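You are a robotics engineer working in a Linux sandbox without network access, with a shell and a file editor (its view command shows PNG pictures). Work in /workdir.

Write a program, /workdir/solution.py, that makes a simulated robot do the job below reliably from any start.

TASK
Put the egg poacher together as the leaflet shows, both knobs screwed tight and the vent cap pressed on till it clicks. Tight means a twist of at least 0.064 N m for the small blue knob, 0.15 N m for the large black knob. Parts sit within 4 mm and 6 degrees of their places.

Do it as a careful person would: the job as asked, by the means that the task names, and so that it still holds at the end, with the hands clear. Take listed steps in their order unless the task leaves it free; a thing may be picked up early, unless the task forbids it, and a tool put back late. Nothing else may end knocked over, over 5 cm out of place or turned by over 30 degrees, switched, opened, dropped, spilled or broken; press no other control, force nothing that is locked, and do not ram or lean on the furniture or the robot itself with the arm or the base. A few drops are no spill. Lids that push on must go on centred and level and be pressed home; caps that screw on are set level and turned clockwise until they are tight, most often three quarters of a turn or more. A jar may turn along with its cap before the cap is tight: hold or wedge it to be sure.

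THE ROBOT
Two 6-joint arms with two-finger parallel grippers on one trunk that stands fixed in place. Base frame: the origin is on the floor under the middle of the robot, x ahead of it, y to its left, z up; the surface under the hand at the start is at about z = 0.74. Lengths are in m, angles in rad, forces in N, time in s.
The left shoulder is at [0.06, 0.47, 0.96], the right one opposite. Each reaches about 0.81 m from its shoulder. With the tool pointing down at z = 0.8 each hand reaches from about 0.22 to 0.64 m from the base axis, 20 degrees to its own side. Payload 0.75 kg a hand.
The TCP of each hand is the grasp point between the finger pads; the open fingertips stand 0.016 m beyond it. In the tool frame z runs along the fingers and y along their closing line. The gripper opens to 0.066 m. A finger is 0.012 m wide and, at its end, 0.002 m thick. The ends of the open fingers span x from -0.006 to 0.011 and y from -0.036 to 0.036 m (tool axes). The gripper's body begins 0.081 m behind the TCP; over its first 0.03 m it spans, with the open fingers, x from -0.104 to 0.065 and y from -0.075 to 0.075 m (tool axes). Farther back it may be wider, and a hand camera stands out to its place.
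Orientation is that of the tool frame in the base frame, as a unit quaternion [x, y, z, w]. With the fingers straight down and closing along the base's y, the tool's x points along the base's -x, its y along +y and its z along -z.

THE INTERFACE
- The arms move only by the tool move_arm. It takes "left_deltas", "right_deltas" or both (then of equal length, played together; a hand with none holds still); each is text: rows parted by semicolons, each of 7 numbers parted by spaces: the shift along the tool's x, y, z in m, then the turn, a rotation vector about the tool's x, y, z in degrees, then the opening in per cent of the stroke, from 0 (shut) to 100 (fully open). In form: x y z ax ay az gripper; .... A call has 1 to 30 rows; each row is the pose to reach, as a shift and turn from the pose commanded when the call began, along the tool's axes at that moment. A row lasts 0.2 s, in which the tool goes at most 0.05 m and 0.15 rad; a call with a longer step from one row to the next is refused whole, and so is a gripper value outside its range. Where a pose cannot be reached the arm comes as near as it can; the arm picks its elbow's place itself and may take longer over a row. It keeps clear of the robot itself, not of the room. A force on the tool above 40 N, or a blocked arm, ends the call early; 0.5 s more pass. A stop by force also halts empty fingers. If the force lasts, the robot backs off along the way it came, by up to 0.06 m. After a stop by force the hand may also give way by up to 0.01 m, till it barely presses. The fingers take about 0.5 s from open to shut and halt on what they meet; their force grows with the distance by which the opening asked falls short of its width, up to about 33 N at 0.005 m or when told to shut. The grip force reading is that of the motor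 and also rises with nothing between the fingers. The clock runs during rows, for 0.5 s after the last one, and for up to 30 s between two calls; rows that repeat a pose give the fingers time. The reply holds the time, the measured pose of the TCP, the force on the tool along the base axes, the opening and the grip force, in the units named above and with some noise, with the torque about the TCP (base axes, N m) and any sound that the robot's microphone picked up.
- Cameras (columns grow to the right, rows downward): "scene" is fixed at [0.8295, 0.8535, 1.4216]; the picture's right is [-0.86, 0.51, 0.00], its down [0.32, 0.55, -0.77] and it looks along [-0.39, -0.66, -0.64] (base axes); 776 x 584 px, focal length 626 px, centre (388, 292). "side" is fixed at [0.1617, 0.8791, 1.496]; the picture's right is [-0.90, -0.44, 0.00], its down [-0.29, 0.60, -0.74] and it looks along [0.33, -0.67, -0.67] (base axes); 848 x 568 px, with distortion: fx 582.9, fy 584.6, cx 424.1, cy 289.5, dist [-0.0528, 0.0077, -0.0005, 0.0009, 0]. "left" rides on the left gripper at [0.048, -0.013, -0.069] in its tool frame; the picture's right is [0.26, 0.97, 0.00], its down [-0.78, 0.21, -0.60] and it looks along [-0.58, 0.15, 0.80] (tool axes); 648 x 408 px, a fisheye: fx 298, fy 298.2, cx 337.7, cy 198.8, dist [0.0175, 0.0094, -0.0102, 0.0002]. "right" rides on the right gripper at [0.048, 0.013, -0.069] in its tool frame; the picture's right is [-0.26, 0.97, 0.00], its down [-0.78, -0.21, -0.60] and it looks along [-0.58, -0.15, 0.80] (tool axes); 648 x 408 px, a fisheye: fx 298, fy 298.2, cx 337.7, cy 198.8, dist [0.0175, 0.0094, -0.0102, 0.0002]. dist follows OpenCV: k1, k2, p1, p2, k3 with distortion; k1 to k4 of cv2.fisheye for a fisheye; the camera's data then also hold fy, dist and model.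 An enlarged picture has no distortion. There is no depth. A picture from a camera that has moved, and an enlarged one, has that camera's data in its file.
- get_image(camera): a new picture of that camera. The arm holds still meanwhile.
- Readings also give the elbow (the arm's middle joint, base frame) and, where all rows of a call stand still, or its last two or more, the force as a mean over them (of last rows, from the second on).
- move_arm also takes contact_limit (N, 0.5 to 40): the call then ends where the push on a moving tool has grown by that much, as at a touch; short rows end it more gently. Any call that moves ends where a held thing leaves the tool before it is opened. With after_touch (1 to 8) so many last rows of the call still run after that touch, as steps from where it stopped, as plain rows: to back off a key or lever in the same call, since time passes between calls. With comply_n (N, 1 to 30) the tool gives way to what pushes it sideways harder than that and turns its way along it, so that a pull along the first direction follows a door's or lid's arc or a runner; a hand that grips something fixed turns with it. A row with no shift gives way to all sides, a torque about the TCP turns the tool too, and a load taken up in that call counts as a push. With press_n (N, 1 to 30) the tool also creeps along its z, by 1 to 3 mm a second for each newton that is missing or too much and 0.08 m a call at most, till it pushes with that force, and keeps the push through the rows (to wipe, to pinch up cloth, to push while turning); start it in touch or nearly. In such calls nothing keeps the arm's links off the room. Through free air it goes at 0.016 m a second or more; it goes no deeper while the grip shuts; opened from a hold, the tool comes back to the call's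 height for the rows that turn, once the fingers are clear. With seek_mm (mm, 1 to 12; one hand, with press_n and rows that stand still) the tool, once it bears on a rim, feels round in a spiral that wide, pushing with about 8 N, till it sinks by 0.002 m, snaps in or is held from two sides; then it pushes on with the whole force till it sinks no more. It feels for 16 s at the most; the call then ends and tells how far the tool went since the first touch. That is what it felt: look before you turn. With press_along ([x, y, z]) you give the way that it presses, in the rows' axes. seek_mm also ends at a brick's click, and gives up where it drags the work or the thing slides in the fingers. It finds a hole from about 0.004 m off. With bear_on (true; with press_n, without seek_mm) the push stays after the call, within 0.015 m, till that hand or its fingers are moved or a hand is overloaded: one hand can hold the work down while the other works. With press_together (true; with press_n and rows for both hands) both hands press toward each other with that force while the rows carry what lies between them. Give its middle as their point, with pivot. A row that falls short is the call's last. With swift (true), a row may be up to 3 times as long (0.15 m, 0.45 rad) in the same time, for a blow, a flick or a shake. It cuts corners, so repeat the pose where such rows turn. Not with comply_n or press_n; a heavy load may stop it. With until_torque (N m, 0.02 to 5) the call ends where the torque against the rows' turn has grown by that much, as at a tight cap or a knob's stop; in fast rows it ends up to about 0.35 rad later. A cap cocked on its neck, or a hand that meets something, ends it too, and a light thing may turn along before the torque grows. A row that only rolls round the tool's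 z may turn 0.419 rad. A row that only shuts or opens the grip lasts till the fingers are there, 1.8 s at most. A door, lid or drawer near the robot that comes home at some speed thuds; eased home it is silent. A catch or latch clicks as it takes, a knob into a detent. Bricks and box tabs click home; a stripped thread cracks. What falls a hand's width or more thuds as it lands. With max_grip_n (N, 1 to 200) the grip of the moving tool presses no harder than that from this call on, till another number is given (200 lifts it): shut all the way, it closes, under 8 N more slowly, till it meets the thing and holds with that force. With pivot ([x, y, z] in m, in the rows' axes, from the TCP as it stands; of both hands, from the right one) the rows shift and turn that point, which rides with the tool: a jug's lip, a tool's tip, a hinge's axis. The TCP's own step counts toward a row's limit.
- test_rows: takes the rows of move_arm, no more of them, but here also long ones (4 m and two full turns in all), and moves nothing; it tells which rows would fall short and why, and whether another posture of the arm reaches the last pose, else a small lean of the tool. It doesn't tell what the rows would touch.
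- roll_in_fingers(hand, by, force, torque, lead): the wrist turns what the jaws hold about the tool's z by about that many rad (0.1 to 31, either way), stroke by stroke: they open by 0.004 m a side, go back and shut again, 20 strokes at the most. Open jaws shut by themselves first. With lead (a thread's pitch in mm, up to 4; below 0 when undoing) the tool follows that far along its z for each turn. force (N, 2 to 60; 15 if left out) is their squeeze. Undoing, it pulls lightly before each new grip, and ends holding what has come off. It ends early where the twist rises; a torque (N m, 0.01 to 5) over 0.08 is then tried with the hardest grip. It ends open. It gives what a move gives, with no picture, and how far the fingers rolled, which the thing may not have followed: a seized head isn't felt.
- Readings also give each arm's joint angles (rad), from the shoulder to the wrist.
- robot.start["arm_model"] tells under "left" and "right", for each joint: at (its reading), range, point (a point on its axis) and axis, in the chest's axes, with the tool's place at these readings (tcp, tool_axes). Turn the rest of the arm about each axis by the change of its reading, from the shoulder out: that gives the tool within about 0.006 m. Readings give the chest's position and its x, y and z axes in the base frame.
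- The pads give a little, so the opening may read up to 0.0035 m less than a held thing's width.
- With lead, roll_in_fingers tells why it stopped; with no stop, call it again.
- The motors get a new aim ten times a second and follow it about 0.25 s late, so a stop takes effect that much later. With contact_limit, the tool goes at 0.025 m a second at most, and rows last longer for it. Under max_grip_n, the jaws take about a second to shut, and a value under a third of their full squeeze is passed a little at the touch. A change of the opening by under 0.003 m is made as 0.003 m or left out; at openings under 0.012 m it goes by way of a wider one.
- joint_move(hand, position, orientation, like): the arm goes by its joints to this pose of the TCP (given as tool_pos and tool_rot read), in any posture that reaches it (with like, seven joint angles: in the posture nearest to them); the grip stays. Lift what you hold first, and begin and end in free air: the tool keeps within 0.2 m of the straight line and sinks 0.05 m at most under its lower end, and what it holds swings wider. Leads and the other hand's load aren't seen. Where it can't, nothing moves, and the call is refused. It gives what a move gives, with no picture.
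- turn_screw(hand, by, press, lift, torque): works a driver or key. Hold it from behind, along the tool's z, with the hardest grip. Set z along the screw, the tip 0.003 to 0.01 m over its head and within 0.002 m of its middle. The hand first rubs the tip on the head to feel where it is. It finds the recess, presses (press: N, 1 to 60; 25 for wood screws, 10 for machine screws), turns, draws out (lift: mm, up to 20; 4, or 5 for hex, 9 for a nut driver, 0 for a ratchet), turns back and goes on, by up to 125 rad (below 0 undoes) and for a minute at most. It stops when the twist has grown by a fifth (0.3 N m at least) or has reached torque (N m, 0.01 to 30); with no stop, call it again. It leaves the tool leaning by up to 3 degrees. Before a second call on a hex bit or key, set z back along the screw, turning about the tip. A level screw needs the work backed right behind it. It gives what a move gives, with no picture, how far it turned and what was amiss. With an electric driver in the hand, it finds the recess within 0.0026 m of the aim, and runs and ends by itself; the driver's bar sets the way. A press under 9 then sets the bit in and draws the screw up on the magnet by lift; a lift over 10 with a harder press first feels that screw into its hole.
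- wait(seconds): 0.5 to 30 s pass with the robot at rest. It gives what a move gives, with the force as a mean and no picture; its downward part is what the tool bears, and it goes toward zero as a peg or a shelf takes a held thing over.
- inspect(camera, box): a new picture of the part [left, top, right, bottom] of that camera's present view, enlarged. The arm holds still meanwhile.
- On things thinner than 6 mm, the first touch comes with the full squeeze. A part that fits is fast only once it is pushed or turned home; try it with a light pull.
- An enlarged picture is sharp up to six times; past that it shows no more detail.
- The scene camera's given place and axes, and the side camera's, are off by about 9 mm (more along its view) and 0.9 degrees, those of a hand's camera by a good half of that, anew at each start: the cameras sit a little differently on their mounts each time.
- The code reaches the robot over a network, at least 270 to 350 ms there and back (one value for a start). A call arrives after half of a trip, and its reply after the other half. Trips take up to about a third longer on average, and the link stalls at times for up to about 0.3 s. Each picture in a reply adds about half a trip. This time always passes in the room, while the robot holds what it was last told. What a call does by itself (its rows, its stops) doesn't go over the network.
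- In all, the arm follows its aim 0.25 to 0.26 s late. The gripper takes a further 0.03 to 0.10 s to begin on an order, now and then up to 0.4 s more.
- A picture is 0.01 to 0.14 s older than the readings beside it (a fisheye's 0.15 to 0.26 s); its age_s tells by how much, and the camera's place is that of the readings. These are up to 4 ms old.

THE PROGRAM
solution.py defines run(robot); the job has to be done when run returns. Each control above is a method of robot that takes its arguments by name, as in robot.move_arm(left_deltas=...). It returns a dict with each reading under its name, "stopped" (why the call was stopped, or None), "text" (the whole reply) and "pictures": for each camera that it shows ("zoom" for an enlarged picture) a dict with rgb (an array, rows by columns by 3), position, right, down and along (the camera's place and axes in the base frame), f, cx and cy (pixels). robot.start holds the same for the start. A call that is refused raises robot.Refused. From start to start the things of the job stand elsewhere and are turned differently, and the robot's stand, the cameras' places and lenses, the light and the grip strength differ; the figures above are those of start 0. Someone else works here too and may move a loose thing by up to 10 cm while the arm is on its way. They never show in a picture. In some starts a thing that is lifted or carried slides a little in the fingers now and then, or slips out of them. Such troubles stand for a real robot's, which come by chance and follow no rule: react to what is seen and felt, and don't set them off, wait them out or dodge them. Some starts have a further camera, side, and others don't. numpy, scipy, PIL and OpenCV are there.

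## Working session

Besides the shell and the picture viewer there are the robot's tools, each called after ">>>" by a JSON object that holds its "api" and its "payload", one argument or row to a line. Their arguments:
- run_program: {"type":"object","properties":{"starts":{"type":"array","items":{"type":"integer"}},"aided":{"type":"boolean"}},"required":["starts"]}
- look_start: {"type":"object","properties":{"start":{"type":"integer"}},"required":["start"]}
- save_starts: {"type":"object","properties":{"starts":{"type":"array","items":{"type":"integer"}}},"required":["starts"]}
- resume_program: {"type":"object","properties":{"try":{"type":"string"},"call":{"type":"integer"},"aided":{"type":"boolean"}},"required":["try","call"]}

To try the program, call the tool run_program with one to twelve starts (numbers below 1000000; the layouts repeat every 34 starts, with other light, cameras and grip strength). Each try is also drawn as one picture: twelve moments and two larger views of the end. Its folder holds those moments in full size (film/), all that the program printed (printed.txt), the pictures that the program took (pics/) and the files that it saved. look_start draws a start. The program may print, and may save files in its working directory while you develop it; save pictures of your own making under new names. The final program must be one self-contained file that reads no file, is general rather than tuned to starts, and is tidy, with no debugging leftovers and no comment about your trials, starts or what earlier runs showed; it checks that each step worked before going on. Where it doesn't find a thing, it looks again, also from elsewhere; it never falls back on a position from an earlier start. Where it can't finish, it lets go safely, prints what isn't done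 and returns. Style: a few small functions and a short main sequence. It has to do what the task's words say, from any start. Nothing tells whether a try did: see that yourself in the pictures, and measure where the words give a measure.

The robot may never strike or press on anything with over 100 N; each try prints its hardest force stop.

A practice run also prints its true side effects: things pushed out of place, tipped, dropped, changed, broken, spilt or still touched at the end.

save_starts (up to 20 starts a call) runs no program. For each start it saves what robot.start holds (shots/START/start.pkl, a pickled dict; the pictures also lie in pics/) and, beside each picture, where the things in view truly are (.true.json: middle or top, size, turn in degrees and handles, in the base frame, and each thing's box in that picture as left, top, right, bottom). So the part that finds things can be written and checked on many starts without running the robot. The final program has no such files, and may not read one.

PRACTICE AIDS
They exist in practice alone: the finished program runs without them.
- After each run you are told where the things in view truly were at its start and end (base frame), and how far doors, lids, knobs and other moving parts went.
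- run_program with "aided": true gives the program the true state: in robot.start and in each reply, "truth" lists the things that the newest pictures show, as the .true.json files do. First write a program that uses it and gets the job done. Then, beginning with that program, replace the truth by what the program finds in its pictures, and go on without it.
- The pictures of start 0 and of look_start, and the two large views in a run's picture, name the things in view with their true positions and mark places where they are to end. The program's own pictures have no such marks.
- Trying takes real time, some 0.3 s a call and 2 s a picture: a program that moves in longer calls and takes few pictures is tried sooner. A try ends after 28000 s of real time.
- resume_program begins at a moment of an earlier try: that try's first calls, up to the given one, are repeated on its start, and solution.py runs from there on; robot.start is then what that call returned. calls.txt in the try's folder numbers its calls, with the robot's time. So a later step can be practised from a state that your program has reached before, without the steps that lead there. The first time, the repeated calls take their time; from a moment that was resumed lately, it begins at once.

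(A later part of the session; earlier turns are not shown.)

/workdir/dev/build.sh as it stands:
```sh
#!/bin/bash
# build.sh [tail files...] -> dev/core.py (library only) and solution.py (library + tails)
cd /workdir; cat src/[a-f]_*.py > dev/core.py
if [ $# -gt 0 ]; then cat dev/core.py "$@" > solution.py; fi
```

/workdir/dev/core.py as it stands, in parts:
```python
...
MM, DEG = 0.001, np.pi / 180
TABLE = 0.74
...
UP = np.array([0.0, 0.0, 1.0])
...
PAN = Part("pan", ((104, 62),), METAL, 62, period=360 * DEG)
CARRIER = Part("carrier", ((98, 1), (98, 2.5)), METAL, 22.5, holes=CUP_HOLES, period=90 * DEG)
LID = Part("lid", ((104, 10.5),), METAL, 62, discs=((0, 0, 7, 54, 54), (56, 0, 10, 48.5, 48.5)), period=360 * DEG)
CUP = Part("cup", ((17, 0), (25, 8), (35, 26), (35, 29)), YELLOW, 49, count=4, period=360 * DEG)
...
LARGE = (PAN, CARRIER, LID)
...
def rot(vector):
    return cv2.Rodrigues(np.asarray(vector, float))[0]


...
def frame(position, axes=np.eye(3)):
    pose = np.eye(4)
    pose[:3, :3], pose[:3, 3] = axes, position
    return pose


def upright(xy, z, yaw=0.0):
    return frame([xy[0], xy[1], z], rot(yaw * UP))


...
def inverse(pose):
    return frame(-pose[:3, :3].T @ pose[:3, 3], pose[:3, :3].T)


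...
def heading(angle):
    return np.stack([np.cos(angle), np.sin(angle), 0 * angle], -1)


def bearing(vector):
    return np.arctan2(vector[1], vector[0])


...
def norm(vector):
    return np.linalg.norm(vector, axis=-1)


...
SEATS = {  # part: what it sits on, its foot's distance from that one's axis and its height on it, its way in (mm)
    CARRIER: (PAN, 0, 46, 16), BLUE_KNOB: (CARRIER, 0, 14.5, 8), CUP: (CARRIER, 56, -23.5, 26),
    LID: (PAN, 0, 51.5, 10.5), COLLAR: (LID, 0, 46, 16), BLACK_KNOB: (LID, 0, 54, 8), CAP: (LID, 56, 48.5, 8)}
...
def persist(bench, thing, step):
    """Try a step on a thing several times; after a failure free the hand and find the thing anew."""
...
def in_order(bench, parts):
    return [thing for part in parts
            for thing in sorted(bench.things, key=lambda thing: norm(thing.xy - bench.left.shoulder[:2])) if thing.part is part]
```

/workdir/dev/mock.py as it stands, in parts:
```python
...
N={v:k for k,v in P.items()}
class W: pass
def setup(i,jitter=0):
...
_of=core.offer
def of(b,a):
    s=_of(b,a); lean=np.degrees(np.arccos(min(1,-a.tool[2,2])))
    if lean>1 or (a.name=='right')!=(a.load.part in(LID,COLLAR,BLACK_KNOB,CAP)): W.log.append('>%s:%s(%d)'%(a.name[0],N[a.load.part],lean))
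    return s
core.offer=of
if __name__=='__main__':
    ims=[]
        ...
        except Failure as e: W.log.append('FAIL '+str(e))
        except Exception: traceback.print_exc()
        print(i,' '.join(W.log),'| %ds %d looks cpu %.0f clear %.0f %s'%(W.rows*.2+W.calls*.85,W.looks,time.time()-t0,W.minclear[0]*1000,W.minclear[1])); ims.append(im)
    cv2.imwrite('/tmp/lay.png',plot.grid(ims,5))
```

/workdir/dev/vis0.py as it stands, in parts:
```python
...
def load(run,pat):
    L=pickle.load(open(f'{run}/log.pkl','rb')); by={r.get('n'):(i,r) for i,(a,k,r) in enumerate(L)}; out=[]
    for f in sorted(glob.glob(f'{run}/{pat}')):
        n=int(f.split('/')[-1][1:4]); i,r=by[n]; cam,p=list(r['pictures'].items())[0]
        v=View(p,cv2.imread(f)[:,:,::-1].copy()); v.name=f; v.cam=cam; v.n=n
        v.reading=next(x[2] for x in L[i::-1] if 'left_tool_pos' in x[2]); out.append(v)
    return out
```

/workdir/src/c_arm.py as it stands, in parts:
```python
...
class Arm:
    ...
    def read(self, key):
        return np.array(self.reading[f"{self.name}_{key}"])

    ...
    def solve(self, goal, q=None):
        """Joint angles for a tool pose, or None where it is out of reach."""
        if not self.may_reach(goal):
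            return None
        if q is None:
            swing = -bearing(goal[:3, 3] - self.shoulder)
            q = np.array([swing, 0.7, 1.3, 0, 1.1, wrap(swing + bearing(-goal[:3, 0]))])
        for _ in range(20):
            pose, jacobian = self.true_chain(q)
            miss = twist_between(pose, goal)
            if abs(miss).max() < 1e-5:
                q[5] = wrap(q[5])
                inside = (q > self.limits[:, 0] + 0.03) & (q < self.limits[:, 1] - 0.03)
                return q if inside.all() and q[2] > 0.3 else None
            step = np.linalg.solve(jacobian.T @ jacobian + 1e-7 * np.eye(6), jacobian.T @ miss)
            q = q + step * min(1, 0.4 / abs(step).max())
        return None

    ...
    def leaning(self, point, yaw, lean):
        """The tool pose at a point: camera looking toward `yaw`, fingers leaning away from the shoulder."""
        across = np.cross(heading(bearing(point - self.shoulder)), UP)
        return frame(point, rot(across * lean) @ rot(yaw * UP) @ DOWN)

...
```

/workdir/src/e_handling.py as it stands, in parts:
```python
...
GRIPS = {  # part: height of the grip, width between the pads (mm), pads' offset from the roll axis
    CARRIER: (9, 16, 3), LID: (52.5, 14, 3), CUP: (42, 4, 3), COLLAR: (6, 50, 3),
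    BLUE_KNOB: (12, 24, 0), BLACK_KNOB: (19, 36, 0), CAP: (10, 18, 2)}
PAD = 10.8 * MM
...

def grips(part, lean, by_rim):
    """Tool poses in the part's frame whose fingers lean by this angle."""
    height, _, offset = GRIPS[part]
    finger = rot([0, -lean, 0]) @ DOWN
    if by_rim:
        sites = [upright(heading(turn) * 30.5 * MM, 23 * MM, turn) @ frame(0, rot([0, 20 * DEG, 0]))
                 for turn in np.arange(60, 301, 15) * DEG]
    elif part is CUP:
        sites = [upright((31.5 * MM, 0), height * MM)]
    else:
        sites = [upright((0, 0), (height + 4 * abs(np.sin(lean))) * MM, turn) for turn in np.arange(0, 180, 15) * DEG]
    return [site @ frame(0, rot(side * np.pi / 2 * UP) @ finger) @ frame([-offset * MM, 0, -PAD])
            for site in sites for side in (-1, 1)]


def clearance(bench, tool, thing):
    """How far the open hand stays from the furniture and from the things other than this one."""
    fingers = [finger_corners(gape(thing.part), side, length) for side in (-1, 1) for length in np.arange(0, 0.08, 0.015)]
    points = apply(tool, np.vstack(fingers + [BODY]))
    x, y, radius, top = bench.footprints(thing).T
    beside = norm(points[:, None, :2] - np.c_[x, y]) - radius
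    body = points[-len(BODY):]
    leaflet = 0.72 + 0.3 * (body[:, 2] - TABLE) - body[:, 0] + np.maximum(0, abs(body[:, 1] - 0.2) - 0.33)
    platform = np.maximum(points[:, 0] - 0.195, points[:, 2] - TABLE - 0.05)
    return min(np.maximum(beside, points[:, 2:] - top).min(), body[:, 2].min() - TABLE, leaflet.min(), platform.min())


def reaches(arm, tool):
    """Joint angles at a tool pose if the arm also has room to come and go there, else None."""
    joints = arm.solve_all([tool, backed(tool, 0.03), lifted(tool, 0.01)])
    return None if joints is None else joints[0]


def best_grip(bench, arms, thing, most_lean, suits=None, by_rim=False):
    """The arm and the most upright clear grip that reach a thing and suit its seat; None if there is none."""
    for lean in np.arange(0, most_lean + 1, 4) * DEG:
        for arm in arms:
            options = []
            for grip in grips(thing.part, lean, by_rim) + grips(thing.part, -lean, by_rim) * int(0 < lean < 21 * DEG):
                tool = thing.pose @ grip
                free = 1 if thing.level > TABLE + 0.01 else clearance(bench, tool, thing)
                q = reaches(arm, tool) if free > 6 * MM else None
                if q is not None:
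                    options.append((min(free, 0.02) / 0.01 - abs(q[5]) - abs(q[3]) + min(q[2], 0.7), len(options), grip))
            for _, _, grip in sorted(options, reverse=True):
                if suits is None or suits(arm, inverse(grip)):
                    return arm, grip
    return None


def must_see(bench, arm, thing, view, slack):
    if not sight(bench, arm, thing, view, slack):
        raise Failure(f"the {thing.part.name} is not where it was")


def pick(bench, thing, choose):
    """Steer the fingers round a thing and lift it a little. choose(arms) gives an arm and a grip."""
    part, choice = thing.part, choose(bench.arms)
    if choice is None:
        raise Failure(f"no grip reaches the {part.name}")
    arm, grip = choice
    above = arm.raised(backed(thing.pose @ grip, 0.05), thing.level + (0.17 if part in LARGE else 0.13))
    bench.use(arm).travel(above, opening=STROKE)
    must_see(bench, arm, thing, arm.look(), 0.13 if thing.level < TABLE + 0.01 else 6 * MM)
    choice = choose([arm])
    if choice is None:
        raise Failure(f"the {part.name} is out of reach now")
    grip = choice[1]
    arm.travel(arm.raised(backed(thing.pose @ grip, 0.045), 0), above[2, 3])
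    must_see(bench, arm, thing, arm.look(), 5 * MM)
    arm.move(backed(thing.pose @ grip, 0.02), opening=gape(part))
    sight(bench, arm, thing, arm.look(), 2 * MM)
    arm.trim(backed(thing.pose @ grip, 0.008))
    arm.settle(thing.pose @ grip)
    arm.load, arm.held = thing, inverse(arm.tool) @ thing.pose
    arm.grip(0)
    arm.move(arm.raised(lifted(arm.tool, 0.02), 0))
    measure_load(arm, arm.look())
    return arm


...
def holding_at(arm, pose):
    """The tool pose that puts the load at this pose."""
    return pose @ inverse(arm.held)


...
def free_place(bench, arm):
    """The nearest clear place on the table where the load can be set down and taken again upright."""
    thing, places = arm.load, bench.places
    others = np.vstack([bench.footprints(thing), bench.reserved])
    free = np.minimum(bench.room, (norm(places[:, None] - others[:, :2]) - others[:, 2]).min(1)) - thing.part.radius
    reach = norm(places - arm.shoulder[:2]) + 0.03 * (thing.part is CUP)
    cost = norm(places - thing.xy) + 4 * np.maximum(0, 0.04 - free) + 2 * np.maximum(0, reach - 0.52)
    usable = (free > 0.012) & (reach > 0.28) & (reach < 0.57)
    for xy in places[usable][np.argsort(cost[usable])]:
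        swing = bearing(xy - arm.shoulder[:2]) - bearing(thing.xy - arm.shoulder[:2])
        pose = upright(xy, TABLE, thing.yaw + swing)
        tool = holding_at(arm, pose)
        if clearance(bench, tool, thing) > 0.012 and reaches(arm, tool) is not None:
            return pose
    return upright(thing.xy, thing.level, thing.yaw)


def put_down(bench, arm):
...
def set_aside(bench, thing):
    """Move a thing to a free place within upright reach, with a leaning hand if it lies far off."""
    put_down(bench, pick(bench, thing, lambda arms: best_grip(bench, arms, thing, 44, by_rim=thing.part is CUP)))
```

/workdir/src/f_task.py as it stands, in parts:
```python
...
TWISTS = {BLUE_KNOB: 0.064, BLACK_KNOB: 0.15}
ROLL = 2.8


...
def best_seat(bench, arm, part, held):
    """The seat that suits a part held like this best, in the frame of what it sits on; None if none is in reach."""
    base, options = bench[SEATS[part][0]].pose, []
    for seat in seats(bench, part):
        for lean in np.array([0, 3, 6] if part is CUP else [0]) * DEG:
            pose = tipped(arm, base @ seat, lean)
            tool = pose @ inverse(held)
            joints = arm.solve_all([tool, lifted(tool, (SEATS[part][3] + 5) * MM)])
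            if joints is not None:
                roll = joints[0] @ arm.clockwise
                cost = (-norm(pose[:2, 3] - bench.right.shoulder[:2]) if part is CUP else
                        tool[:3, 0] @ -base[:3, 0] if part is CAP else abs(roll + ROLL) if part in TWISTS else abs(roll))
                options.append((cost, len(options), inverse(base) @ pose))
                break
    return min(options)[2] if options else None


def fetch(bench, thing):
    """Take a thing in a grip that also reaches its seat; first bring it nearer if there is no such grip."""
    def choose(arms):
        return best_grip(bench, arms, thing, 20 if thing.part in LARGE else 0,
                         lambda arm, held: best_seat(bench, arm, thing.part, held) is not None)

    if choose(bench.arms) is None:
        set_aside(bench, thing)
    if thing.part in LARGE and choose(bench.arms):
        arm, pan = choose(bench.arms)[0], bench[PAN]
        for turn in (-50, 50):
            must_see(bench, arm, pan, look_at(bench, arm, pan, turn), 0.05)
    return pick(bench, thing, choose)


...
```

```bash
cd /workdir; export OMP_NUM_THREADS=1; cat >> dev/mock.py <<'EOF'
EOF
python3 - <<'EOF'
s=open('/workdir/dev/mock.py').read()
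s=s.replace("if __name__=='__main__':","""def pr(*a):
    tb=traceback.extract_tb(sys.exc_info()[2]); W.log.append('['+a[0][17:]+' @'+'>'.join(f.name for f in tb[1:])+']')
core.print=pr
if __name__=='__main__':""")
open('/workdir/dev/mock.py','w').write(s)
EOF
(python3 dev/mock.py $(seq 17 33) > /tmp/m2.txt 2>&1 &) ; python3 dev/mock.py $(seq 0 16) 2>&1 | cut -c1-330; sleep 15; cut -c1-330 /tmp/m2.txt
```

```text
Traceback (most recent call last):
  File "/workdir/dev/mock.py", line 66, in <module>
    for t in in_order(b,SEATS): persist(b,t,install)
                                ~~~~~~~^^^^^^^^^^^^^
  File "/workdir/dev/core.py", line 1267, in persist
    return step(bench, thing)
  File "/workdir/dev/core.py", line 1253, in install
    arm = fetch(bench, thing)
  File "/workdir/dev/core.py", line 1160, in fetch
    set_aside(bench, thing)
    ~~~~~~~~~^^^^^^^^^^^^^^
  File "/workdir/dev/core.py", line 1050, in set_aside
    put_down(bench, pick(bench, thing, lambda arms: best_grip(bench, arms, thing, 44, by_rim=thing.part is CUP)))
    ~~~~~~~~^^^^^^^^^^^^^^^^^^^^^^^^^^^^^^^^^^^^^^^^^^^^^^^^^^^^^^^^^^^^^^^^^^^^^^^^^^^^^^^^^^^^^^^^^^^^^^^^^^^^^
  File "/workdir/dev/mock.py", line 46, in pd
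    t=a.load; o=t.xy; lean=np.degrees(np.arccos(-a.tool[2,2])); _pd(b,a); W.log.append('%s:%s(%d)%dcm'%(a.name[0],N[t.part],lean,100*norm(t.xy-o)))
                                                                ~~~^^^^^
  File "/workdir/dev/core.py", line 1044, in put_down
    let_go(arm)
    ~~~~~~^^^^^
  File "/workdir/dev/core.py", line 1018, in let_go
    arm.move(arm.raised(backed(arm.tool, 0.02), 0), arm.raised(backed(arm.tool, rise), 0))
    ~~~~~~~~^^^^^^^^^^^^^^^^^^^^^^^^^^^^^^^^^^^^^^^^^^^^^^^^^^^^^^^^^^^^^^^^^^^^^^^^^^^^^^
  File "/workdir/dev/core.py", line 564, in move
    self.follow(path[1:], opening)
    ~~~~~~~~~~~^^^^^^^^^^^^^^^^^^^
  File "/workdir/dev/core.py", line 542, in follow
    self.send(commands, opening)
    ~~~~~~~~~^^^^^^^^^^^^^^^^^^^
  File "/workdir/dev/mock.py", line 24, in send
    for a,b in zip(P_,P_[1:]): t=twist_between(a,b); assert norm(t[:3])<.15 and norm(t[3:])<.45,t
                                                            ^^^^^^^^^^^^^^^^^^^^^^^^^^^^^^^^^^^
AssertionError: [-0.   0.   0.   0.2 -0.1 -0.4]
Traceback (most recent call last):
  File "/workdir/dev/mock.py", line 66, in <module>
    for t in in_order(b,SEATS): persist(b,t,install)
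                                ~~~~~~~^^^^^^^^^^^^^
  File "/workdir/dev/core.py", line 1267, in persist
    return step(bench, thing)
  File "/workdir/dev/core.py", line 1253, in install
    arm = fetch(bench, thing)
  File "/workdir/dev/core.py", line 1160, in fetch
    set_aside(bench, thing)
    ~~~~~~~~~^^^^^^^^^^^^^^
  File "/workdir/dev/core.py", line 1050, in set_aside
    put_down(bench, pick(bench, thing, lambda arms: best_grip(bench, arms, thing, 44, by_rim=thing.part is CUP)))
    ~~~~~~~~^^^^^^^^^^^^^^^^^^^^^^^^^^^^^^^^^^^^^^^^^^^^^^^^^^^^^^^^^^^^^^^^^^^^^^^^^^^^^^^^^^^^^^^^^^^^^^^^^^^^^
  File "/workdir/dev/mock.py", line 46, in pd
    t=a.load; o=t.xy; lean=np.degrees(np.arccos(-a.tool[2,2])); _pd(b,a); W.log.append('%s:%s(%d)%dcm'%(a.name[0],N[t.part],lean,100*norm(t.xy-o)))
                                                                ~~~^^^^^
  File "/workdir/dev/core.py", line 1043, in put_down
    arm.trim(holding_at(arm, lifted(pose, height)))
    ~~~~~~~~^^^^^^^^^^^^^^^^^^^^^^^^^^^^^^^^^^^^^^^
  File "/workdir/dev/core.py", line 591, in trim
    self.follow([self.q + share * (q - self.q) for share in (0.6, 0.9, 1, 1)])
    ~~~~~~~~~~~^^^^^^^^^^^^^^^^^^^^^^^^^^^^^^^^^^^^^^^^^^^^^^^^^^^^^^^^^^^^^^^
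  File "/workdir/dev/core.py", line 542, in follow
    self.send(commands, opening)
    ~~~~~~~~~^^^^^^^^^^^^^^^^^^^
  File "/workdir/dev/mock.py", line 24, in send
    for a,b in zip(P_,P_[1:]): t=twist_between(a,b); assert norm(t[:3])<.15 and norm(t[3:])<.45,t
                                                            ^^^^^^^^^^^^^^^^^^^^^^^^^^^^^^^^^^^
AssertionError: [-0.  -0.   0.   0.6  0.1  0. ]
Traceback (most recent call last):
  File "/workdir/dev/mock.py", line 66, in <module>
    for t in in_order(b,SEATS): persist(b,t,install)
                                ~~~~~~~^^^^^^^^^^^^^
  File "/workdir/dev/core.py", line 1267, in persist
    return step(bench, thing)
  File "/workdir/dev/core.py", line 1253, in install
    arm = fetch(bench, thing)
  File "/workdir/dev/core.py", line 1160, in fetch
    set_aside(bench, thing)
    ~~~~~~~~~^^^^^^^^^^^^^^
  File "/workdir/dev/core.py", line 1050, in set_aside
    put_down(bench, pick(bench, thing, lambda arms: best_grip(bench, arms, thing, 44, by_rim=thing.part is CUP)))
    ~~~~~~~~^^^^^^^^^^^^^^^^^^^^^^^^^^^^^^^^^^^^^^^^^^^^^^^^^^^^^^^^^^^^^^^^^^^^^^^^^^^^^^^^^^^^^^^^^^^^^^^^^^^^^
  File "/workdir/dev/mock.py", line 46, in pd
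    t=a.load; o=t.xy; lean=np.degrees(np.arccos(-a.tool[2,2])); _pd(b,a); W.log.append('%s:%s(%d)%dcm'%(a.name[0],N[t.part],lean,100*norm(t.xy-o)))
                                                                ~~~^^^^^
  File "/workdir/dev/core.py", line 1040, in put_down
    carry(bench, arm, lifted(pose, 0.025))
    ~~~~~^^^^^^^^^^^^^^^^^^^^^^^^^^^^^^^^^
  File "/workdir/dev/core.py", line 1010, in carry
    arm.travel(arm.raised(holding_at(arm, pose), 0), max(tops + [TABLE]) + 0.035 + arm.tool[2, 3] - now[2, 3])
    ~~~~~~~~~~^^^^^^^^^^^^^^^^^^^^^^^^^^^^^^^^^^^^^^^^^^^^^^^^^^^^^^^^^^^^^^^^^^^^^^^^^^^^^^^^^^^^^^^^^^^^^^^^
  File "/workdir/dev/core.py", line 580, in travel
    self.move(*ends, goal, opening=opening)
    ~~~~~~~~~^^^^^^^^^^^^^^^^^^^^^^^^^^^^^^
  File "/workdir/dev/core.py", line 564, in move
    self.follow(path[1:], opening)
    ~~~~~~~~~~~^^^^^^^^^^^^^^^^^^^
  File "/workdir/dev/core.py", line 542, in follow
    self.send(commands, opening)
    ~~~~~~~~~^^^^^^^^^^^^^^^^^^^
  File "/workdir/dev/mock.py", line 24, in send
    for a,b in zip(P_,P_[1:]): t=twist_between(a,b); assert norm(t[:3])<.15 and norm(t[3:])<.45,t
                                                            ^^^^^^^^^^^^^^^^^^^^^^^^^^^^^^^^^^^
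AssertionError: [-0.   0.  -0.   0.3 -0.  -0.3]
0 | [a pose is out of the left arm's reach. @install>fetch>set_aside>pd>put_down>trim] FAIL a pose is out of the left arm's reach | 305s 45 looks cpu 3 clear 26 carrier vs cup
1 l:blue(0)5cm | >l:cup(1) l:cup(19)15cm l:cup(20)16cm | 611s 91 looks cpu 9 clear 31 collar vs vent cap
2 l:blue(0)15cm l:carrier(0)3cm | >l:cup(1) l:cup(28)22cm r:cap(32)17cm | 642s 96 looks cpu 10 clear 37 carrier vs cup
3 l:blue(0)11cm | >l:cup(1) l:cup(20)19cm r:cap(12)11cm | 619s 91 looks cpu 9 clear 30 carrier vs cup
4 l:blue(0)15cm l:carrier(0)4cm | l:cup(19)14cm l:cup(21)18cm | 642s 96 looks cpu 9 clear 46 carrier vs blue knob
5 l:carrier(0)7cm | >l:cup(1) l:cup(20)16cm l:cup(25)21cm r:cap(20)13cm | 638s 96 looks cpu 10 clear 15 carrier vs cup
6 l:blue(0)20cm | l:cup(20)15cm r:collar(4)4cm | 613s 91 looks cpu 9 clear 46 blue knob vs carrier
7 l:carrier(0)4cm | | 331s 49 looks cpu 4 clear 17 carrier vs blue knob
8 l:blue(0)22cm | l:cup(19)10cm l:cup(20)14cm l:cup(20)20cm | 640s 96 looks cpu 9 clear 46 carrier vs blue knob
9 | l:cup(20)14cm l:cup(37)24cm r:black(4)9cm | 617s 91 looks cpu 10 clear 35 black knob vs vent cap
10 | l:blue(12)11cm >l:cup(1) l:cup(20)23cm >r:lid(12) | 582s 86 looks cpu 10 clear 48 carrier vs cup
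11 | >l:cup(1) l:cup(19)8cm l:cup(20)19cm l:cup(33)23cm | 620s 91 looks cpu 10 clear 15 carrier vs cup
12 | >r:blue(0) l:cup(21)20cm r:cap(8)9cm | 597s 86 looks cpu 11 clear 40 collar vs black knob
13 | >r:blue(0) >l:cup(1) l:cup(21)21cm | 403s 65 looks cpu 6 clear 26 cup vs cup
14 l:carrier(0)9cm | l:blue(8)10cm l:cup(20)16cm | 615s 91 looks cpu 9 clear 24 carrier vs cup
15 r:collar(0)5cm l:carrier(0)6cm | l:blue(20)14cm l:cup(20)14cm l:cup(21)19cm r:collar(4)1cm | 688s 106 looks cpu 11 clear 19 carrier vs pan
16 l:blue(0)8cm | >l:cup(1) | 323s 48 looks cpu 4 clear 23 carrier vs cup
Traceback (most recent call last):
  File "/workdir/dev/mock.py", line 66, in <module>
    for t in in_order(b,SEATS): persist(b,t,install)
                                ~~~~~~~^^^^^^^^^^^^^
  File "/workdir/dev/core.py", line 1267, in persist
    return step(bench, thing)
  File "/workdir/dev/core.py", line 1253, in install
    arm = fetch(bench, thing)
  File "/workdir/dev/core.py", line 1160, in fetch
    set_aside(bench, thing)
    ~~~~~~~~~^^^^^^^^^^^^^^
  File "/workdir/dev/core.py", line 1050, in set_aside
    put_down(bench, pick(bench, thing, lambda arms: best_grip(bench, arms, thing, 44, by_rim=thing.part is CUP)))
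    ~~~~~~~~^^^^^^^^^^^^^^^^^^^^^^^^^^^^^^^^^^^^^^^^^^^^^^^^^^^^^^^^^^^^^^^^^^^^^^^^^^^^^^^^^^^^^^^^^^^^^^^^^^^^^
  File "/workdir/dev/mock.py", line 46, in pd
    t=a.load; o=t.xy; lean=np.degrees(np.arccos(-a.tool[2,2])); _pd(b,a); W.log.append('%s:%s(%d)%dcm'%(a.name[0],N[t.part],lean,100*norm(t.xy-o)))
                                                                ~~~^^^^^
  File "/workdir/dev/core.py", line 1040, in put_down
    carry(bench, arm, lifted(pose, 0.025))
    ~~~~~^^^^^^^^^^^^^^^^^^^^^^^^^^^^^^^^^
  File "/workdir/dev/core.py", line 1010, in carry
    arm.travel(arm.raised(holding_at(arm, pose), 0), max(tops + [TABLE]) + 0.035 + arm.tool[2, 3] - now[2, 3])
    ~~~~~~~~~~^^^^^^^^^^^^^^^^^^^^^^^^^^^^^^^^^^^^^^^^^^^^^^^^^^^^^^^^^^^^^^^^^^^^^^^^^^^^^^^^^^^^^^^^^^^^^^^^
  File "/workdir/dev/core.py", line 580, in travel
    self.move(*ends, goal, opening=opening)
    ~~~~~~~~~^^^^^^^^^^^^^^^^^^^^^^^^^^^^^^
  File "/workdir/dev/core.py", line 564, in move
    self.follow(path[1:], opening)
    ~~~~~~~~~~~^^^^^^^^^^^^^^^^^^^
  File "/workdir/dev/core.py", line 542, in follow
    self.send(commands, opening)
    ~~~~~~~~~^^^^^^^^^^^^^^^^^^^
  File "/workdir/dev/mock.py", line 24, in send
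    for a,b in zip(P_,P_[1:]): t=twist_between(a,b); assert norm(t[:3])<.15 and norm(t[3:])<.45,t
                                                            ^^^^^^^^^^^^^^^^^^^^^^^^^^^^^^^^^^^
AssertionError: [-0.   0.  -0.   0.3 -0.  -0.3]
17 | l:blue(4)2cm >l:cup(1) [a pose is out of the left arm's reach. @install>fetch>set_aside>pd>put_down>trim] FAIL a pose is out of the left arm's reach | 291s 43 looks cpu 3 clear 24 carrier vs blue knob
18 l:blue(0)10cm | l:cup(20)19cm | 597s 86 looks cpu 8 clear 25 carrier vs cup
19 l:blue(0)13cm | l:cup(19)9cm | 585s 86 looks cpu 9 clear 26 collar vs black knob
20 | l:cup(19)14cm l:cup(37)21cm | 587s 86 looks cpu 9 clear 51 black knob vs vent cap
21 l:cup(19)8cm l:carrier(12)12cm | l:cup(21)21cm r:cup(37)41cm >r:cup(0) r:black(28)16cm | 668s 101 looks cpu 12 clear 27 carrier vs cup
22 | >l:cup(1) l:cup(20)14cm l:cup(43)22cm | 586s 86 looks cpu 9 clear 29 carrier vs cup
23 l:cup(19)25cm l:cup(19)7cm l:carrier(16)0cm | >l:carrier(15) >r:blue(0) l:cup(19)15cm r:black(20)13cm | 676s 101 looks cpu 13 clear 35 cup vs cup
24 | >l:cup(1) l:cup(19)12cm l:cup(21)20cm | 589s 86 looks cpu 9 clear 29 carrier vs blue knob
25 l:blue(0)14cm l:carrier(0)3cm | >l:cup(1) >l:cup(1) l:cup(19)14cm l:cup(19)15cm | 637s 96 looks cpu 9 clear 42 cup vs cup
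26 r:blue(0)3cm l:cup(19)10cm l:carrier(0)3cm | >r:blue(0) l:cup(20)16cm | 403s 63 looks cpu 7 clear 26 carrier vs cup
27 l:cup(19)18cm l:carrier(0)7cm | >r:blue(0) l:cup(40)24cm >r:lid(1) r:black(36)18cm r:cap(12)10cm | 670s 101 looks cpu 13 clear 36 carrier vs cup
28 l:blue(0)22cm | l:cup(19)15cm | 594s 86 looks cpu 8 clear 46 carrier vs blue knob
29 l:carrier(0)6cm | >r:blue(0) l:cup(20)13cm [a pose is out of the left arm's reach. @install>fetch>set_aside>pd>put_down>trim] FAIL a pose is out of the left arm's reach | 326s 48 looks cpu 4 clear 48 carrier vs blue knob
30 r:blue(0)7cm l:carrier(0)7cm | >r:blue(0) l:cup(19)15cm l:cup(44)24cm r:black(4)8cm r:cap(20)14cm | 691s 106 looks cpu 13 clear 46 cup vs cup
31 l:blue(0)9cm | l:cup(28)20cm l:cup(44)24cm r:black(4)8cm | 636s 96 looks cpu 12 clear 40 carrier vs cup
32 r:lid(0)11cm | l:cup(20)14cm l:cup(19)15cm r:collar(4)8cm | 638s 96 looks cpu 9 clear 34 carrier vs blue knob
33 | >l:cup(1) l:cup(20)19cm | 569s 81 looks cpu 9 clear 32 carrier vs cup
```

```bash
cd /workdir; export OMP_NUM_THREADS=1; python3 - <<'EOF'
s=open('src/c_arm.py').read()
s=s.replace("return q if inside.all() and q[2] > 0.3 else None","return q if inside.all() and q[2] > 0.3 and q[4] > 0.15 else None")
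open('src/c_arm.py','w').write(s)
s=open('src/e_handling.py').read()
s=s.replace("    return None if joints is None else joints[0]\n","    return None if joints is None or joints[:, 4].min() < 0.28 or abs(joints[:, 3]).max() > 1 else joints[0]\n")
s=s.replace("usable = (free > 0.012) & (reach > 0.28) & (reach < 0.57)","usable = (free > 0.012) & (reach > 0.28) & (reach < 0.68)")
s=s.replace("+ 2 * np.maximum(0, reach - 0.52)","+ 6 * np.maximum(0, reach - 0.55)")
s=s.replace("""        swing = bearing(xy - arm.shoulder[:2]) - bearing(thing.xy - arm.shoulder[:2])
        pose = upright(xy, TABLE, thing.yaw + swing)
        tool = holding_at(arm, pose)
        if clearance(bench, tool, thing) > 0.012 and reaches(arm, tool) is not None:
            return pose
""","""        swing = bearing(xy - arm.shoulder[:2]) - bearing(thing.xy - arm.shoulder[:2])
        for turn in np.array([0, 30, -30]) * DEG:
            pose = upright(xy, TABLE, thing.yaw + swing + turn)
            tool = holding_at(arm, pose)
            if clearance(bench, tool, thing) > 0.012 and reaches(arm, tool) is not None:
                return pose
""")
open('src/e_handling.py','w').write(s)
s=open('src/f_task.py').read()
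s=s.replace("""    if choose(bench.arms) is None:
        set_aside(bench, thing)
    if thing.part in LARGE and choose(bench.arms):
        arm, pan = choose(bench.arms)[0], bench[PAN]
""","""    for _ in range(3):
        choice = choose(bench.arms)
        if choice:
            break
        set_aside(bench, thing)
    if choice and thing.part in LARGE:
        arm, pan = choice[0], bench[PAN]
""")
open('src/f_task.py','w').write(s)
s=open('dev/mock.py').read()
s=s.replace("except Exception: traceback.print_exc()","except Exception as e: pr(' '*17+repr(e)[:80])")
open('dev/mock.py','w').write(s)
EOF
bash dev/build.sh; cat > dev/mockall.sh <<'EOF'
cd /workdir; export OMP_NUM_THREADS=1; a=${1:-0}
python3 dev/mock.py $(seq $((a+17)) $((a+33))) > /tmp/m2.txt 2>&1 &
python3 dev/mock.py $(seq $a $((a+16))) > /tmp/m1.txt 2>&1; wait; cat /tmp/m1.txt /tmp/m2.txt | sed 's/>l:cup(1) //g; s/ looks//' | cut -c1-${2:-300}
EOF
bash dev/mockall.sh
```

```text
Still running in the background as job /tmp/bash_jobs.1000/4088582e1f69 (pid 4182).
```

```bash
cat /tmp/m1.txt /tmp/m2.txt; pkill -f dev/mock.py; sleep 1; cat /tmp/m1.txt /tmp/m2.txt | cut -c1-300
```

```text
0 | l:cup(20)13cm r:cap(36)15cm | 591s 86 looks cpu 9 clear 26 carrier vs cup
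1 l:blue(0)4cm | >l:cup(1) l:cup(19)12cm l:cup(20)13cm | 611s 91 looks cpu 8 clear 31 collar vs vent cap
2 l:blue(0)15cm l:carrier(0)3cm | >l:cup(1) l:cup(28)19cm r:cap(32)14cm | 641s 96 looks cpu 10 clear 37 carrier vs cup
3 l:blue(0)11cm | >l:cup(1) l:cup(20)16cm r:cap(12)8cm | 619s 91 looks cpu 9 clear 30 carrier vs cup
4 l:blue(0)15cm l:carrier(0)4cm | l:cup(19)12cm l:cup(21)15cm | 640s 96 looks cpu 9 clear 47 carrier vs blue knob
5 l:carrier(0)6cm | >l:cup(1) l:cup(20)13cm l:cup(25)19cm r:cap(20)10cm | 637s 96 looks cpu 10 clear 22 carrier vs cup
6 l:blue(0)20cm | l:cup(20)12cm r:collar(4)4cm | 612s 91 looks cpu 8 clear 47 carrier vs blue knob
7 l:carrier(0)3cm | l:cup(43)0cm l:cup(43)0cm l:cup(43)0cm [no grip reaches the cup. @install>fetch>pick] l:cup(43)0cm l:cup(43)0cm l:cup(43)0cm [no grip reaches the cup. @install>fetch>pick] l:cup(43)0cm l:cup(43)0cm l:cup(43)0cm [no grip reaches the cup. @install>fetch>pick] l:cup(43)0cm l:cup(43)0cm l:cup(43)0cm [no grip reaches the cup. @install>fetch>pick] FAIL the cup could not be handled | 562s 108 looks cpu 173 clear 23 carrier vs blue knob
8 l:blue(0)21cm | l:cup(19)7cm l:cup(20)11cm l:cup(20)17cm | 640s 96 looks cpu 9 clear 47 carrier vs blue knob
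9 | l:cup(20)13cm l:cup(37)15cm r:black(4)7cm | 615s 91 looks cpu 22 clear 35 carrier vs cup
10 | l:blue(12)8cm >l:cup(1) l:cup(20)21cm >r:lid(12) | 582s 86 looks cpu 9 clear 48 carrier vs cup
11 | >l:cup(1) l:cup(19)5cm l:cup(20)16cm l:cup(33)19cm | 615s 91 looks cpu 10 clear 15 carrier vs cup
12 | >r:blue(0) l:cup(21)17cm r:cap(8)6cm | 596s 86 looks cpu 10 clear 40 collar vs black knob
13 | >r:blue(0) >l:cup(1) l:cup(21)17cm r:collar(36)14cm r:cap(12)8cm | 626s 91 looks cpu 12 clear 26 cup vs cup
14 l:carrier(0)9cm | l:blue(8)7cm l:cup(20)13cm | 615s 91 looks cpu 8 clear 24 carrier vs cup
15 r:collar(0)5cm l:carrier(0)6cm | l:blue(20)10cm l:cup(20)11cm l:cup(21)16cm r:collar(4)1cm | 688s 106 looks cpu 10 clear 19 carrier vs pan
16 l:blue(0)8cm | >l:cup(1) l:cup(43)9cm l:cup(20)12cm >r:lid(1) r:cap(28)13cm | 638s 96 looks cpu 31 clear 23 carrier vs cup
0 | l:cup(20)13cm r:cap(36)15cm | 591s 86 looks cpu 9 clear 26 carrier vs cup
1 l:blue(0)4cm | >l:cup(1) l:cup(19)12cm l:cup(20)13cm | 611s 91 looks cpu 8 clear 31 collar vs vent cap
2 l:blue(0)15cm l:carrier(0)3cm | >l:cup(1) l:cup(28)19cm r:cap(32)14cm | 641s 96 looks cpu 10 clear 37 carrier vs cup
3 l:blue(0)11cm | >l:cup(1) l:cup(20)16cm r:cap(12)8cm | 619s 91 looks cpu 9 clear 30 carrier vs cup
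4 l:blue(0)15cm l:carrier(0)4cm | l:cup(19)12cm l:cup(21)15cm | 640s 96 looks cpu 9 clear 47 carrier vs blue knob
5 l:carrier(0)6cm | >l:cup(1) l:cup(20)13cm l:cup(25)19cm r:cap(20)10cm | 637s 96 looks cpu 10 clear 22 carrier vs cup
6 l:blue(0)20cm | l:cup(20)12cm r:collar(4)4cm | 612s 91 looks cpu 8 clear 47 carrier vs blue knob
7 l:carrier(0)3cm | l:cup(43)0cm l:cup(43)0cm l:cup(43)0cm [no grip reaches the cup. @install>fetch>pick] l:cup(43)0cm l:cup(43)0cm l:cup(43)0cm [no grip reaches the cup. @install>fetch>pick] l:cup(43)0cm l:cup(43)0cm l:cup(43)0cm [no grip reaches the cup. @install>fetch>pick] l:cup(43)0cm l:cup(43)
8 l:blue(0)21cm | l:cup(19)7cm l:cup(20)11cm l:cup(20)17cm | 640s 96 looks cpu 9 clear 47 carrier vs blue knob
9 | l:cup(20)13cm l:cup(37)15cm r:black(4)7cm | 615s 91 looks cpu 22 clear 35 carrier vs cup
10 | l:blue(12)8cm >l:cup(1) l:cup(20)21cm >r:lid(12) | 582s 86 looks cpu 9 clear 48 carrier vs cup
11 | >l:cup(1) l:cup(19)5cm l:cup(20)16cm l:cup(33)19cm | 615s 91 looks cpu 10 clear 15 carrier vs cup
12 | >r:blue(0) l:cup(21)17cm r:cap(8)6cm | 596s 86 looks cpu 10 clear 40 collar vs black knob
13 | >r:blue(0) >l:cup(1) l:cup(21)17cm r:collar(36)14cm r:cap(12)8cm | 626s 91 looks cpu 12 clear 26 cup vs cup
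14 l:carrier(0)9cm | l:blue(8)7cm l:cup(20)13cm | 615s 91 looks cpu 8 clear 24 carrier vs cup
15 r:collar(0)5cm l:carrier(0)6cm | l:blue(20)10cm l:cup(20)11cm l:cup(21)16cm r:collar(4)1cm | 688s 106 looks cpu 10 clear 19 carrier vs pan
16 l:blue(0)8cm | >l:cup(1) l:cup(43)9cm l:cup(20)12cm >r:lid(1) r:cap(28)13cm | 638s 96 looks cpu 31 clear 23 carrier vs cup
```

```bash
cd /workdir; export OMP_NUM_THREADS=1; python3 - <<'EOF'
s=open('src/e_handling.py').read()
a=s.index('def grips('); b=s.index('def clearance(')
s=s[:a]+'''def pinches(thing, outward, by_rim):
    """Points at which the pads can meet on a thing, each with the direction of the squeeze."""
    origin, height = thing.pose[:3, 3], GRIPS[thing.part][0] * MM
    if by_rim:
        sides = [heading(outward + turn) for turn in np.arange(135, 226, 15) * DEG]
        return [(origin + (30.5 * side + 23 * UP) * MM, side * np.cos(15 * DEG) - UP * np.sin(15 * DEG))
                for side in sides if side @ thing.pose[:3, 0] < 0.6]
    if thing.part is CUP:
        return [(origin + 31.5 * MM * thing.pose[:3, 0] + height * UP, thing.pose[:3, 0])]
    return [(origin + height * UP, heading(outward + turn)) for turn in np.arange(0, 180, 15) * DEG]


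def grips(arm, thing, lean, by_rim):
    """Tool poses whose fingers lean outward by this angle, each with the pose that the squeeze gives the thing.

    Only a cup may be tipped by the squeeze, and only away from the table.
    """
    for point, squeeze in pinches(thing, bearing(thing.xy - arm.shoulder[:2]), by_rim):
        for side in (-1, 1):
            tool = arm.leaning(point + 4 * MM * np.sin(lean) * UP, bearing(squeeze) - side * np.pi / 2, lean)
            tip = np.cross(squeeze, side * tool[:3, 1])
            squeezed = frame(point, rot(tip)) @ frame(-point) @ thing.pose
            if norm(tip) < 3 * DEG or (thing.part is CUP and squeezed[2, 3] > thing.pose[2, 3] - 2 * MM):
                yield tool @ frame([-GRIPS[thing.part][2] * MM, 0, -PAD]), squeezed


'''+s[b:]
a=s.index('def best_grip('); b=s.index('def must_see(')
s=s[:a]+'''def best_grip(bench, arms, thing, most_lean, suits=None, by_rim=False):
    """The most upright clear grip that reaches a thing and suits its seat, or None.

    A grip is an arm, its tool's pose in the thing's frame and the held thing's pose in the tool's.
    """
    for lean in np.arange(0, most_lean + 1, 4) * DEG:
        for arm in arms:
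            options = []
            for tool, squeezed in grips(arm, thing, lean, by_rim):
                q = reaches(arm, tool)
                free = 0 if q is None else 1 if thing.level > TABLE + 0.01 else clearance(bench, tool, thing)
                if free > 6 * MM:
                    merit = min(free, 0.02) / 0.01 - abs(q[5]) - abs(q[3]) + min(q[2], 0.7)
                    options.append((merit, inverse(thing.pose) @ tool, inverse(tool) @ squeezed))
            for _, grip, held in sorted(options, key=lambda option: -option[0]):
                if suits is None or suits(arm, held):
                    return arm, grip, held
    return None


'''+s[b:]
s=s.replace("    arm, grip = choice\n","    arm, grip, _ = choice\n").replace("    grip = choice[1]\n","    _, grip, held = choice\n")
s=s.replace("arm.load, arm.held = thing, inverse(arm.tool) @ thing.pose\n","arm.load, arm.held = thing, inverse(arm.tool) @ thing.pose @ grip @ held\n")
s=s.replace("""    usable = (free > 0.012) & (reach > 0.28) & (reach < 0.68)
    for xy in places[usable][np.argsort(cost[usable])]:
        swing = bearing(xy - arm.shoulder[:2]) - bearing(thing.xy - arm.shoulder[:2])
        for turn in np.array([0, 30, -30]) * DEG:
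            pose = upright(xy, TABLE, thing.yaw + swing + turn)
            tool = holding_at(arm, pose)
            if clearance(bench, tool, thing) > 0.012 and reaches(arm, tool) is not None:
                return pose
""","""    fingers = holding_at(arm, upright((0, 0), 0))[:3, 2]
    lean = np.arccos(min(1, -fingers[2]))
    usable = (free > 0.012) & (reach > 0.3 + 0.46 * lean) & (reach < 0.68)
    for xy in places[usable][np.argsort(cost[usable])][:300]:
        outward = bearing(fingers) if lean > 8 * DEG else bearing(thing.xy - arm.shoulder[:2]) - thing.yaw
        pose = upright(xy, TABLE, bearing(xy - arm.shoulder[:2]) - outward)
        tool = holding_at(arm, pose)
        if clearance(bench, tool, thing) > 0.012 and reaches(arm, tool) is not None:
            return pose
""")
s=s.replace("""    put_down(bench, pick(bench, thing, lambda arms: best_grip(bench, arms, thing, 44, by_rim=thing.part is CUP)))
""","""    def choose(arms):
        return (best_grip(bench, arms, thing, 32)
                or best_grip(bench, arms, thing, 44, by_rim=thing.part is CUP))

    put_down(bench, pick(bench, thing, choose))
""")
open('src/e_handling.py','w').write(s)
s=open('src/f_task.py').read()
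s=s.replace("20 if thing.part in LARGE else 0,","MOST_LEAN.get(thing.part, 0),").replace("ROLL = 2.8\n","MOST_LEAN = {CARRIER: 20, LID: 20, CUP: 32}\nROLL = 2.8\n")
s=s.replace("""            if joints is not None:
                roll =""","""            if joints is not None and tool[2, 2] < -np.cos(22 * DEG):
                roll =""")
open('src/f_task.py','w').write(s)
s=open('dev/mock.py').read()
s=s.replace("W.log.append('%s:%s(%d)%dcm'%(a.name[0],N[t.part],lean,100*norm(t.xy-o)))","W.log.append('%s:%s(%d)%dcm'%(a.name[0],'rim' if t.part is CUP and a.held[2,3]<.045 else N[t.part],lean,100*norm(t.xy-o)))")
s=s.replace("s=_of(b,a); lean=np.degrees(np.arccos(min(1,-a.tool[2,2])))\n    if lean>1 or","l0=np.degrees(np.arccos(min(1,-a.tool[2,2]))); s=_of(b,a); lean=np.degrees(np.arccos(min(1,-a.tool[2,2])))\n    if max(l0,lean)>4 or").replace("'>%s:%s(%d)'%(a.name[0],N[a.load.part],lean)","'>%s:%s(%d/%d)'%(a.name[0],N[a.load.part],l0,lean)")
s=s.replace("W.minclear[1])); ims","W.minclear[1]),flush=True); ims")
open('dev/mock.py','w').write(s)
EOF
bash dev/build.sh; sed -i 's/python3/timeout 400 python3/' dev/mockall.sh; bash dev/mockall.sh 0 260
```

```text
0 | >l:cup(8/0) r:cap(36)7cm r:cap(12)8cm | 587s 86 cpu 8 clear 26 carrier vs cup
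1 l:blue(0)4cm | >l:cup(8/1) l:rim(12)13cm | 589s 86 cpu 8 clear 31 collar vs vent cap
2 l:blue(0)15cm l:carrier(0)3cm | >l:cup(28/12) r:cap(32)12cm | 620s 91 cpu 9 clear 37 carrier vs cup
3 l:blue(0)11cm | >l:cup(16/8) r:cap(12)8cm | 593s 86 cpu 8 clear 30 carrier vs cup
4 l:blue(0)15cm l:carrier(0)4cm | >l:cup(8/6) >l:cup(16/2) | 597s 86 cpu 8 clear 46 carrier vs blue knob
5 l:carrier(0)6cm | l:rim(12)13cm >l:cup(28/19) r:cap(20)10cm | 613s 91 cpu 8 clear 22 carrier vs cup
6 l:blue(0)20cm | >l:cup(8/5) | 569s 81 cpu 8 clear 46 blue knob vs carrier
7 l:carrier(0)3cm | >l:cup(32/11) | 572s 81 cpu 8 clear 23 carrier vs blue knob
8 l:blue(0)22cm | l:rim(12)7cm >l:cup(20/10) | 595s 86 cpu 8 clear 46 carrier vs blue knob
9 | >l:cup(8/0) >l:cup(32/13) r:black(4)7cm | 567s 81 cpu 8 clear 35 carrier vs cup
10 | l:blue(12)8cm r:rim(16)16cm >r:cup(0/0) >r:lid(12/12) | 581s 86 cpu 7 clear 48 carrier vs cup
11 | >l:cup(20/10) >l:cup(28/12) | 548s 76 cpu 7 clear 15 carrier vs cup
12 | >r:blue(0/0) >l:cup(20/10) r:cap(8)6cm | 573s 81 cpu 9 clear 40 collar vs black knob
13 | >r:blue(0/0) >l:cup(20/10) r:collar(32)11cm r:cap(12)8cm | 600s 86 cpu 9 clear 26 cup vs cup
14 l:carrier(0)9cm | l:blue(8)7cm >l:cup(8/1) | 591s 86 cpu 8 clear 24 carrier vs cup
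15 r:collar(0)5cm l:carrier(0)6cm | l:blue(20)10cm >l:cup(16/5) r:collar(4)1cm | 641s 96 cpu 10 clear 19 carrier vs pan
16 l:blue(0)8cm | l:rim(40)15cm r:cap(28)13cm | 617s 91 cpu 9 clear 23 carrier vs cup
17 | l:blue(4)2cm >l:cup(20/3) >l:cup(28/13) r:black(20)11cm | 588s 86 cpu 8 clear 24 carrier vs blue knob
18 l:blue(0)10cm | >l:cup(16/8) | 572s 81 cpu 8 clear 25 carrier vs cup
19 l:blue(0)13cm | l:rim(11)6cm | 582s 86 cpu 8 clear 26 collar vs black knob
20 | l:rim(32)18cm | 566s 81 cpu 8 clear 51 black knob vs vent cap
21 l:cup(0)8cm l:carrier(16)12cm | l:rim(24)18cm >r:cup(32/17) r:black(28)13cm | 642s 96 cpu 9 clear 21 carrier vs blue knob
22 | l:rim(36)20cm | 565s 81 cpu 8 clear 29 carrier vs cup
23 l:cup(0)25cm l:cup(0)7cm l:carrier(16)8cm | >l:carrier(4/3) >r:blue(0/0) >l:cup(16/15) r:black(20)11cm | 655s 96 cpu 9 clear 18 carrier vs cup
24 | l:rim(12)9cm >l:cup(20/10) | 571s 81 cpu 8 clear 29 carrier vs blue knob
25 l:blue(0)14cm l:carrier(0)3cm | >l:cup(24/21) >l:cup(8/4) | 594s 86 cpu 9 clear 42 cup vs cup
26 r:blue(0)3cm l:cup(0)10cm l:carrier(0)4cm | >r:blue(0/0) l:rim(12)13cm l:rim(40)15cm r:cap(12)8cm | 695s 106 cpu 11 clear 12 carrier vs cup
27 l:cup(0)18cm l:carrier(0)4cm | >r:blue(0/0) [a pose is out of the left arm's reach. @install>fetch>set_aside>pd>put_down>trim] FAIL a pose is out of the left arm's reach | 354s 55 cpu 5 clear 36 carrier vs cup
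28 l:blue(0)22cm | | 572s 81 cpu 7 clear 46 carrier vs blue knob
29 l:carrier(0)6cm | >r:blue(0/0) l:rim(12)10cm >l:cup(8/0) l:cup(28)18cm | 622s 91 cpu 9 clear 48 carrier vs blue knob
30 r:blue(0)7cm l:carrier(0)7cm | >r:blue(0/0) >l:cup(8/1) l:rim(36)21cm r:black(4)5cm r:cap(20)11cm | 669s 101 cpu 11 clear 46 cup vs cup
31 l:blue(0)9cm | >l:cup(20/3) l:rim(36)21cm r:black(4)5cm | 612s 91 cpu 9 clear 40 carrier vs cup
32 r:lid(0)11cm | r:collar(4)6cm | 591s 86 cpu 9 clear 34 carrier vs blue knob
33 | >l:cup(20/10) | 544s 76 cpu 7 clear 32 carrier vs cup
```

```bash
cd /workdir; export OMP_NUM_THREADS=1; cat > /tmp/t16.py <<'EOF'
import sys; sys.path.insert(0,'/workdir/dev')
from mock import *
_fp=core.free_place
def fp(b,a):
    p=_fp(b,a); t=holding_at(a,p); print(a.load.part.name,a.load.xy*1000,'yaw',np.degrees(a.load.yaw),'->',p[:2,3]*1000,'lean',np.degrees(np.arccos(-t[2,2])),np.degrees(np.arccos(-a.tool[2,2])),'q',np.degrees(a.q),a.solve(t) is not None and np.degrees(a.solve(t))); return p
core.free_place=fp
b=setup(int(sys.argv[1]))
try:
    persist(b,b[PAN],bring_pan)
    for t in in_order(b,SEATS): persist(b,t,install)
except Failure as e: print(e)
print(W.log)
EOF
python3 /tmp/t16.py 27
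```

```text
cup [303.  22.] yaw -76.0 -> [300. 210.] lean 0.45237601228097746 0.45237600953603924 q [62.  47.7 62.9  0.1 69.9 76. ] [ 48.   24.5 111.5   0.1  44.5  76.2]
carrier [509. 127.] yaw -70.0 -> [520. 170.] lean 0.09588245958768121 0.09588237459743258 q [37.4 56.9 51.4  0.  71.8 -0. ] [33.1 54.9 59.6  0.  65.7 -0. ]
cup [652.  37.] yaw 176.0 -> [652.  37.] lean 18.039053905604472 32.00070602785037 q [ 37.3  65.7  33.4   0.3  48.9 123.1] False
cup [652.  37.] yaw 176.0 -> [652.  37.] lean 18.039053905604472 18.039018840495366 q [ 32.2  62.9  34.   16.   74.2 115. ] False
a pose is out of the left arm's reach
['l:cup(0)18cm', 'l:carrier(0)4cm', '>r:blue(0/0)', "[a pose is out of the left arm's reach. @install>fetch>set_aside>pd>put_down>trim]"]
```

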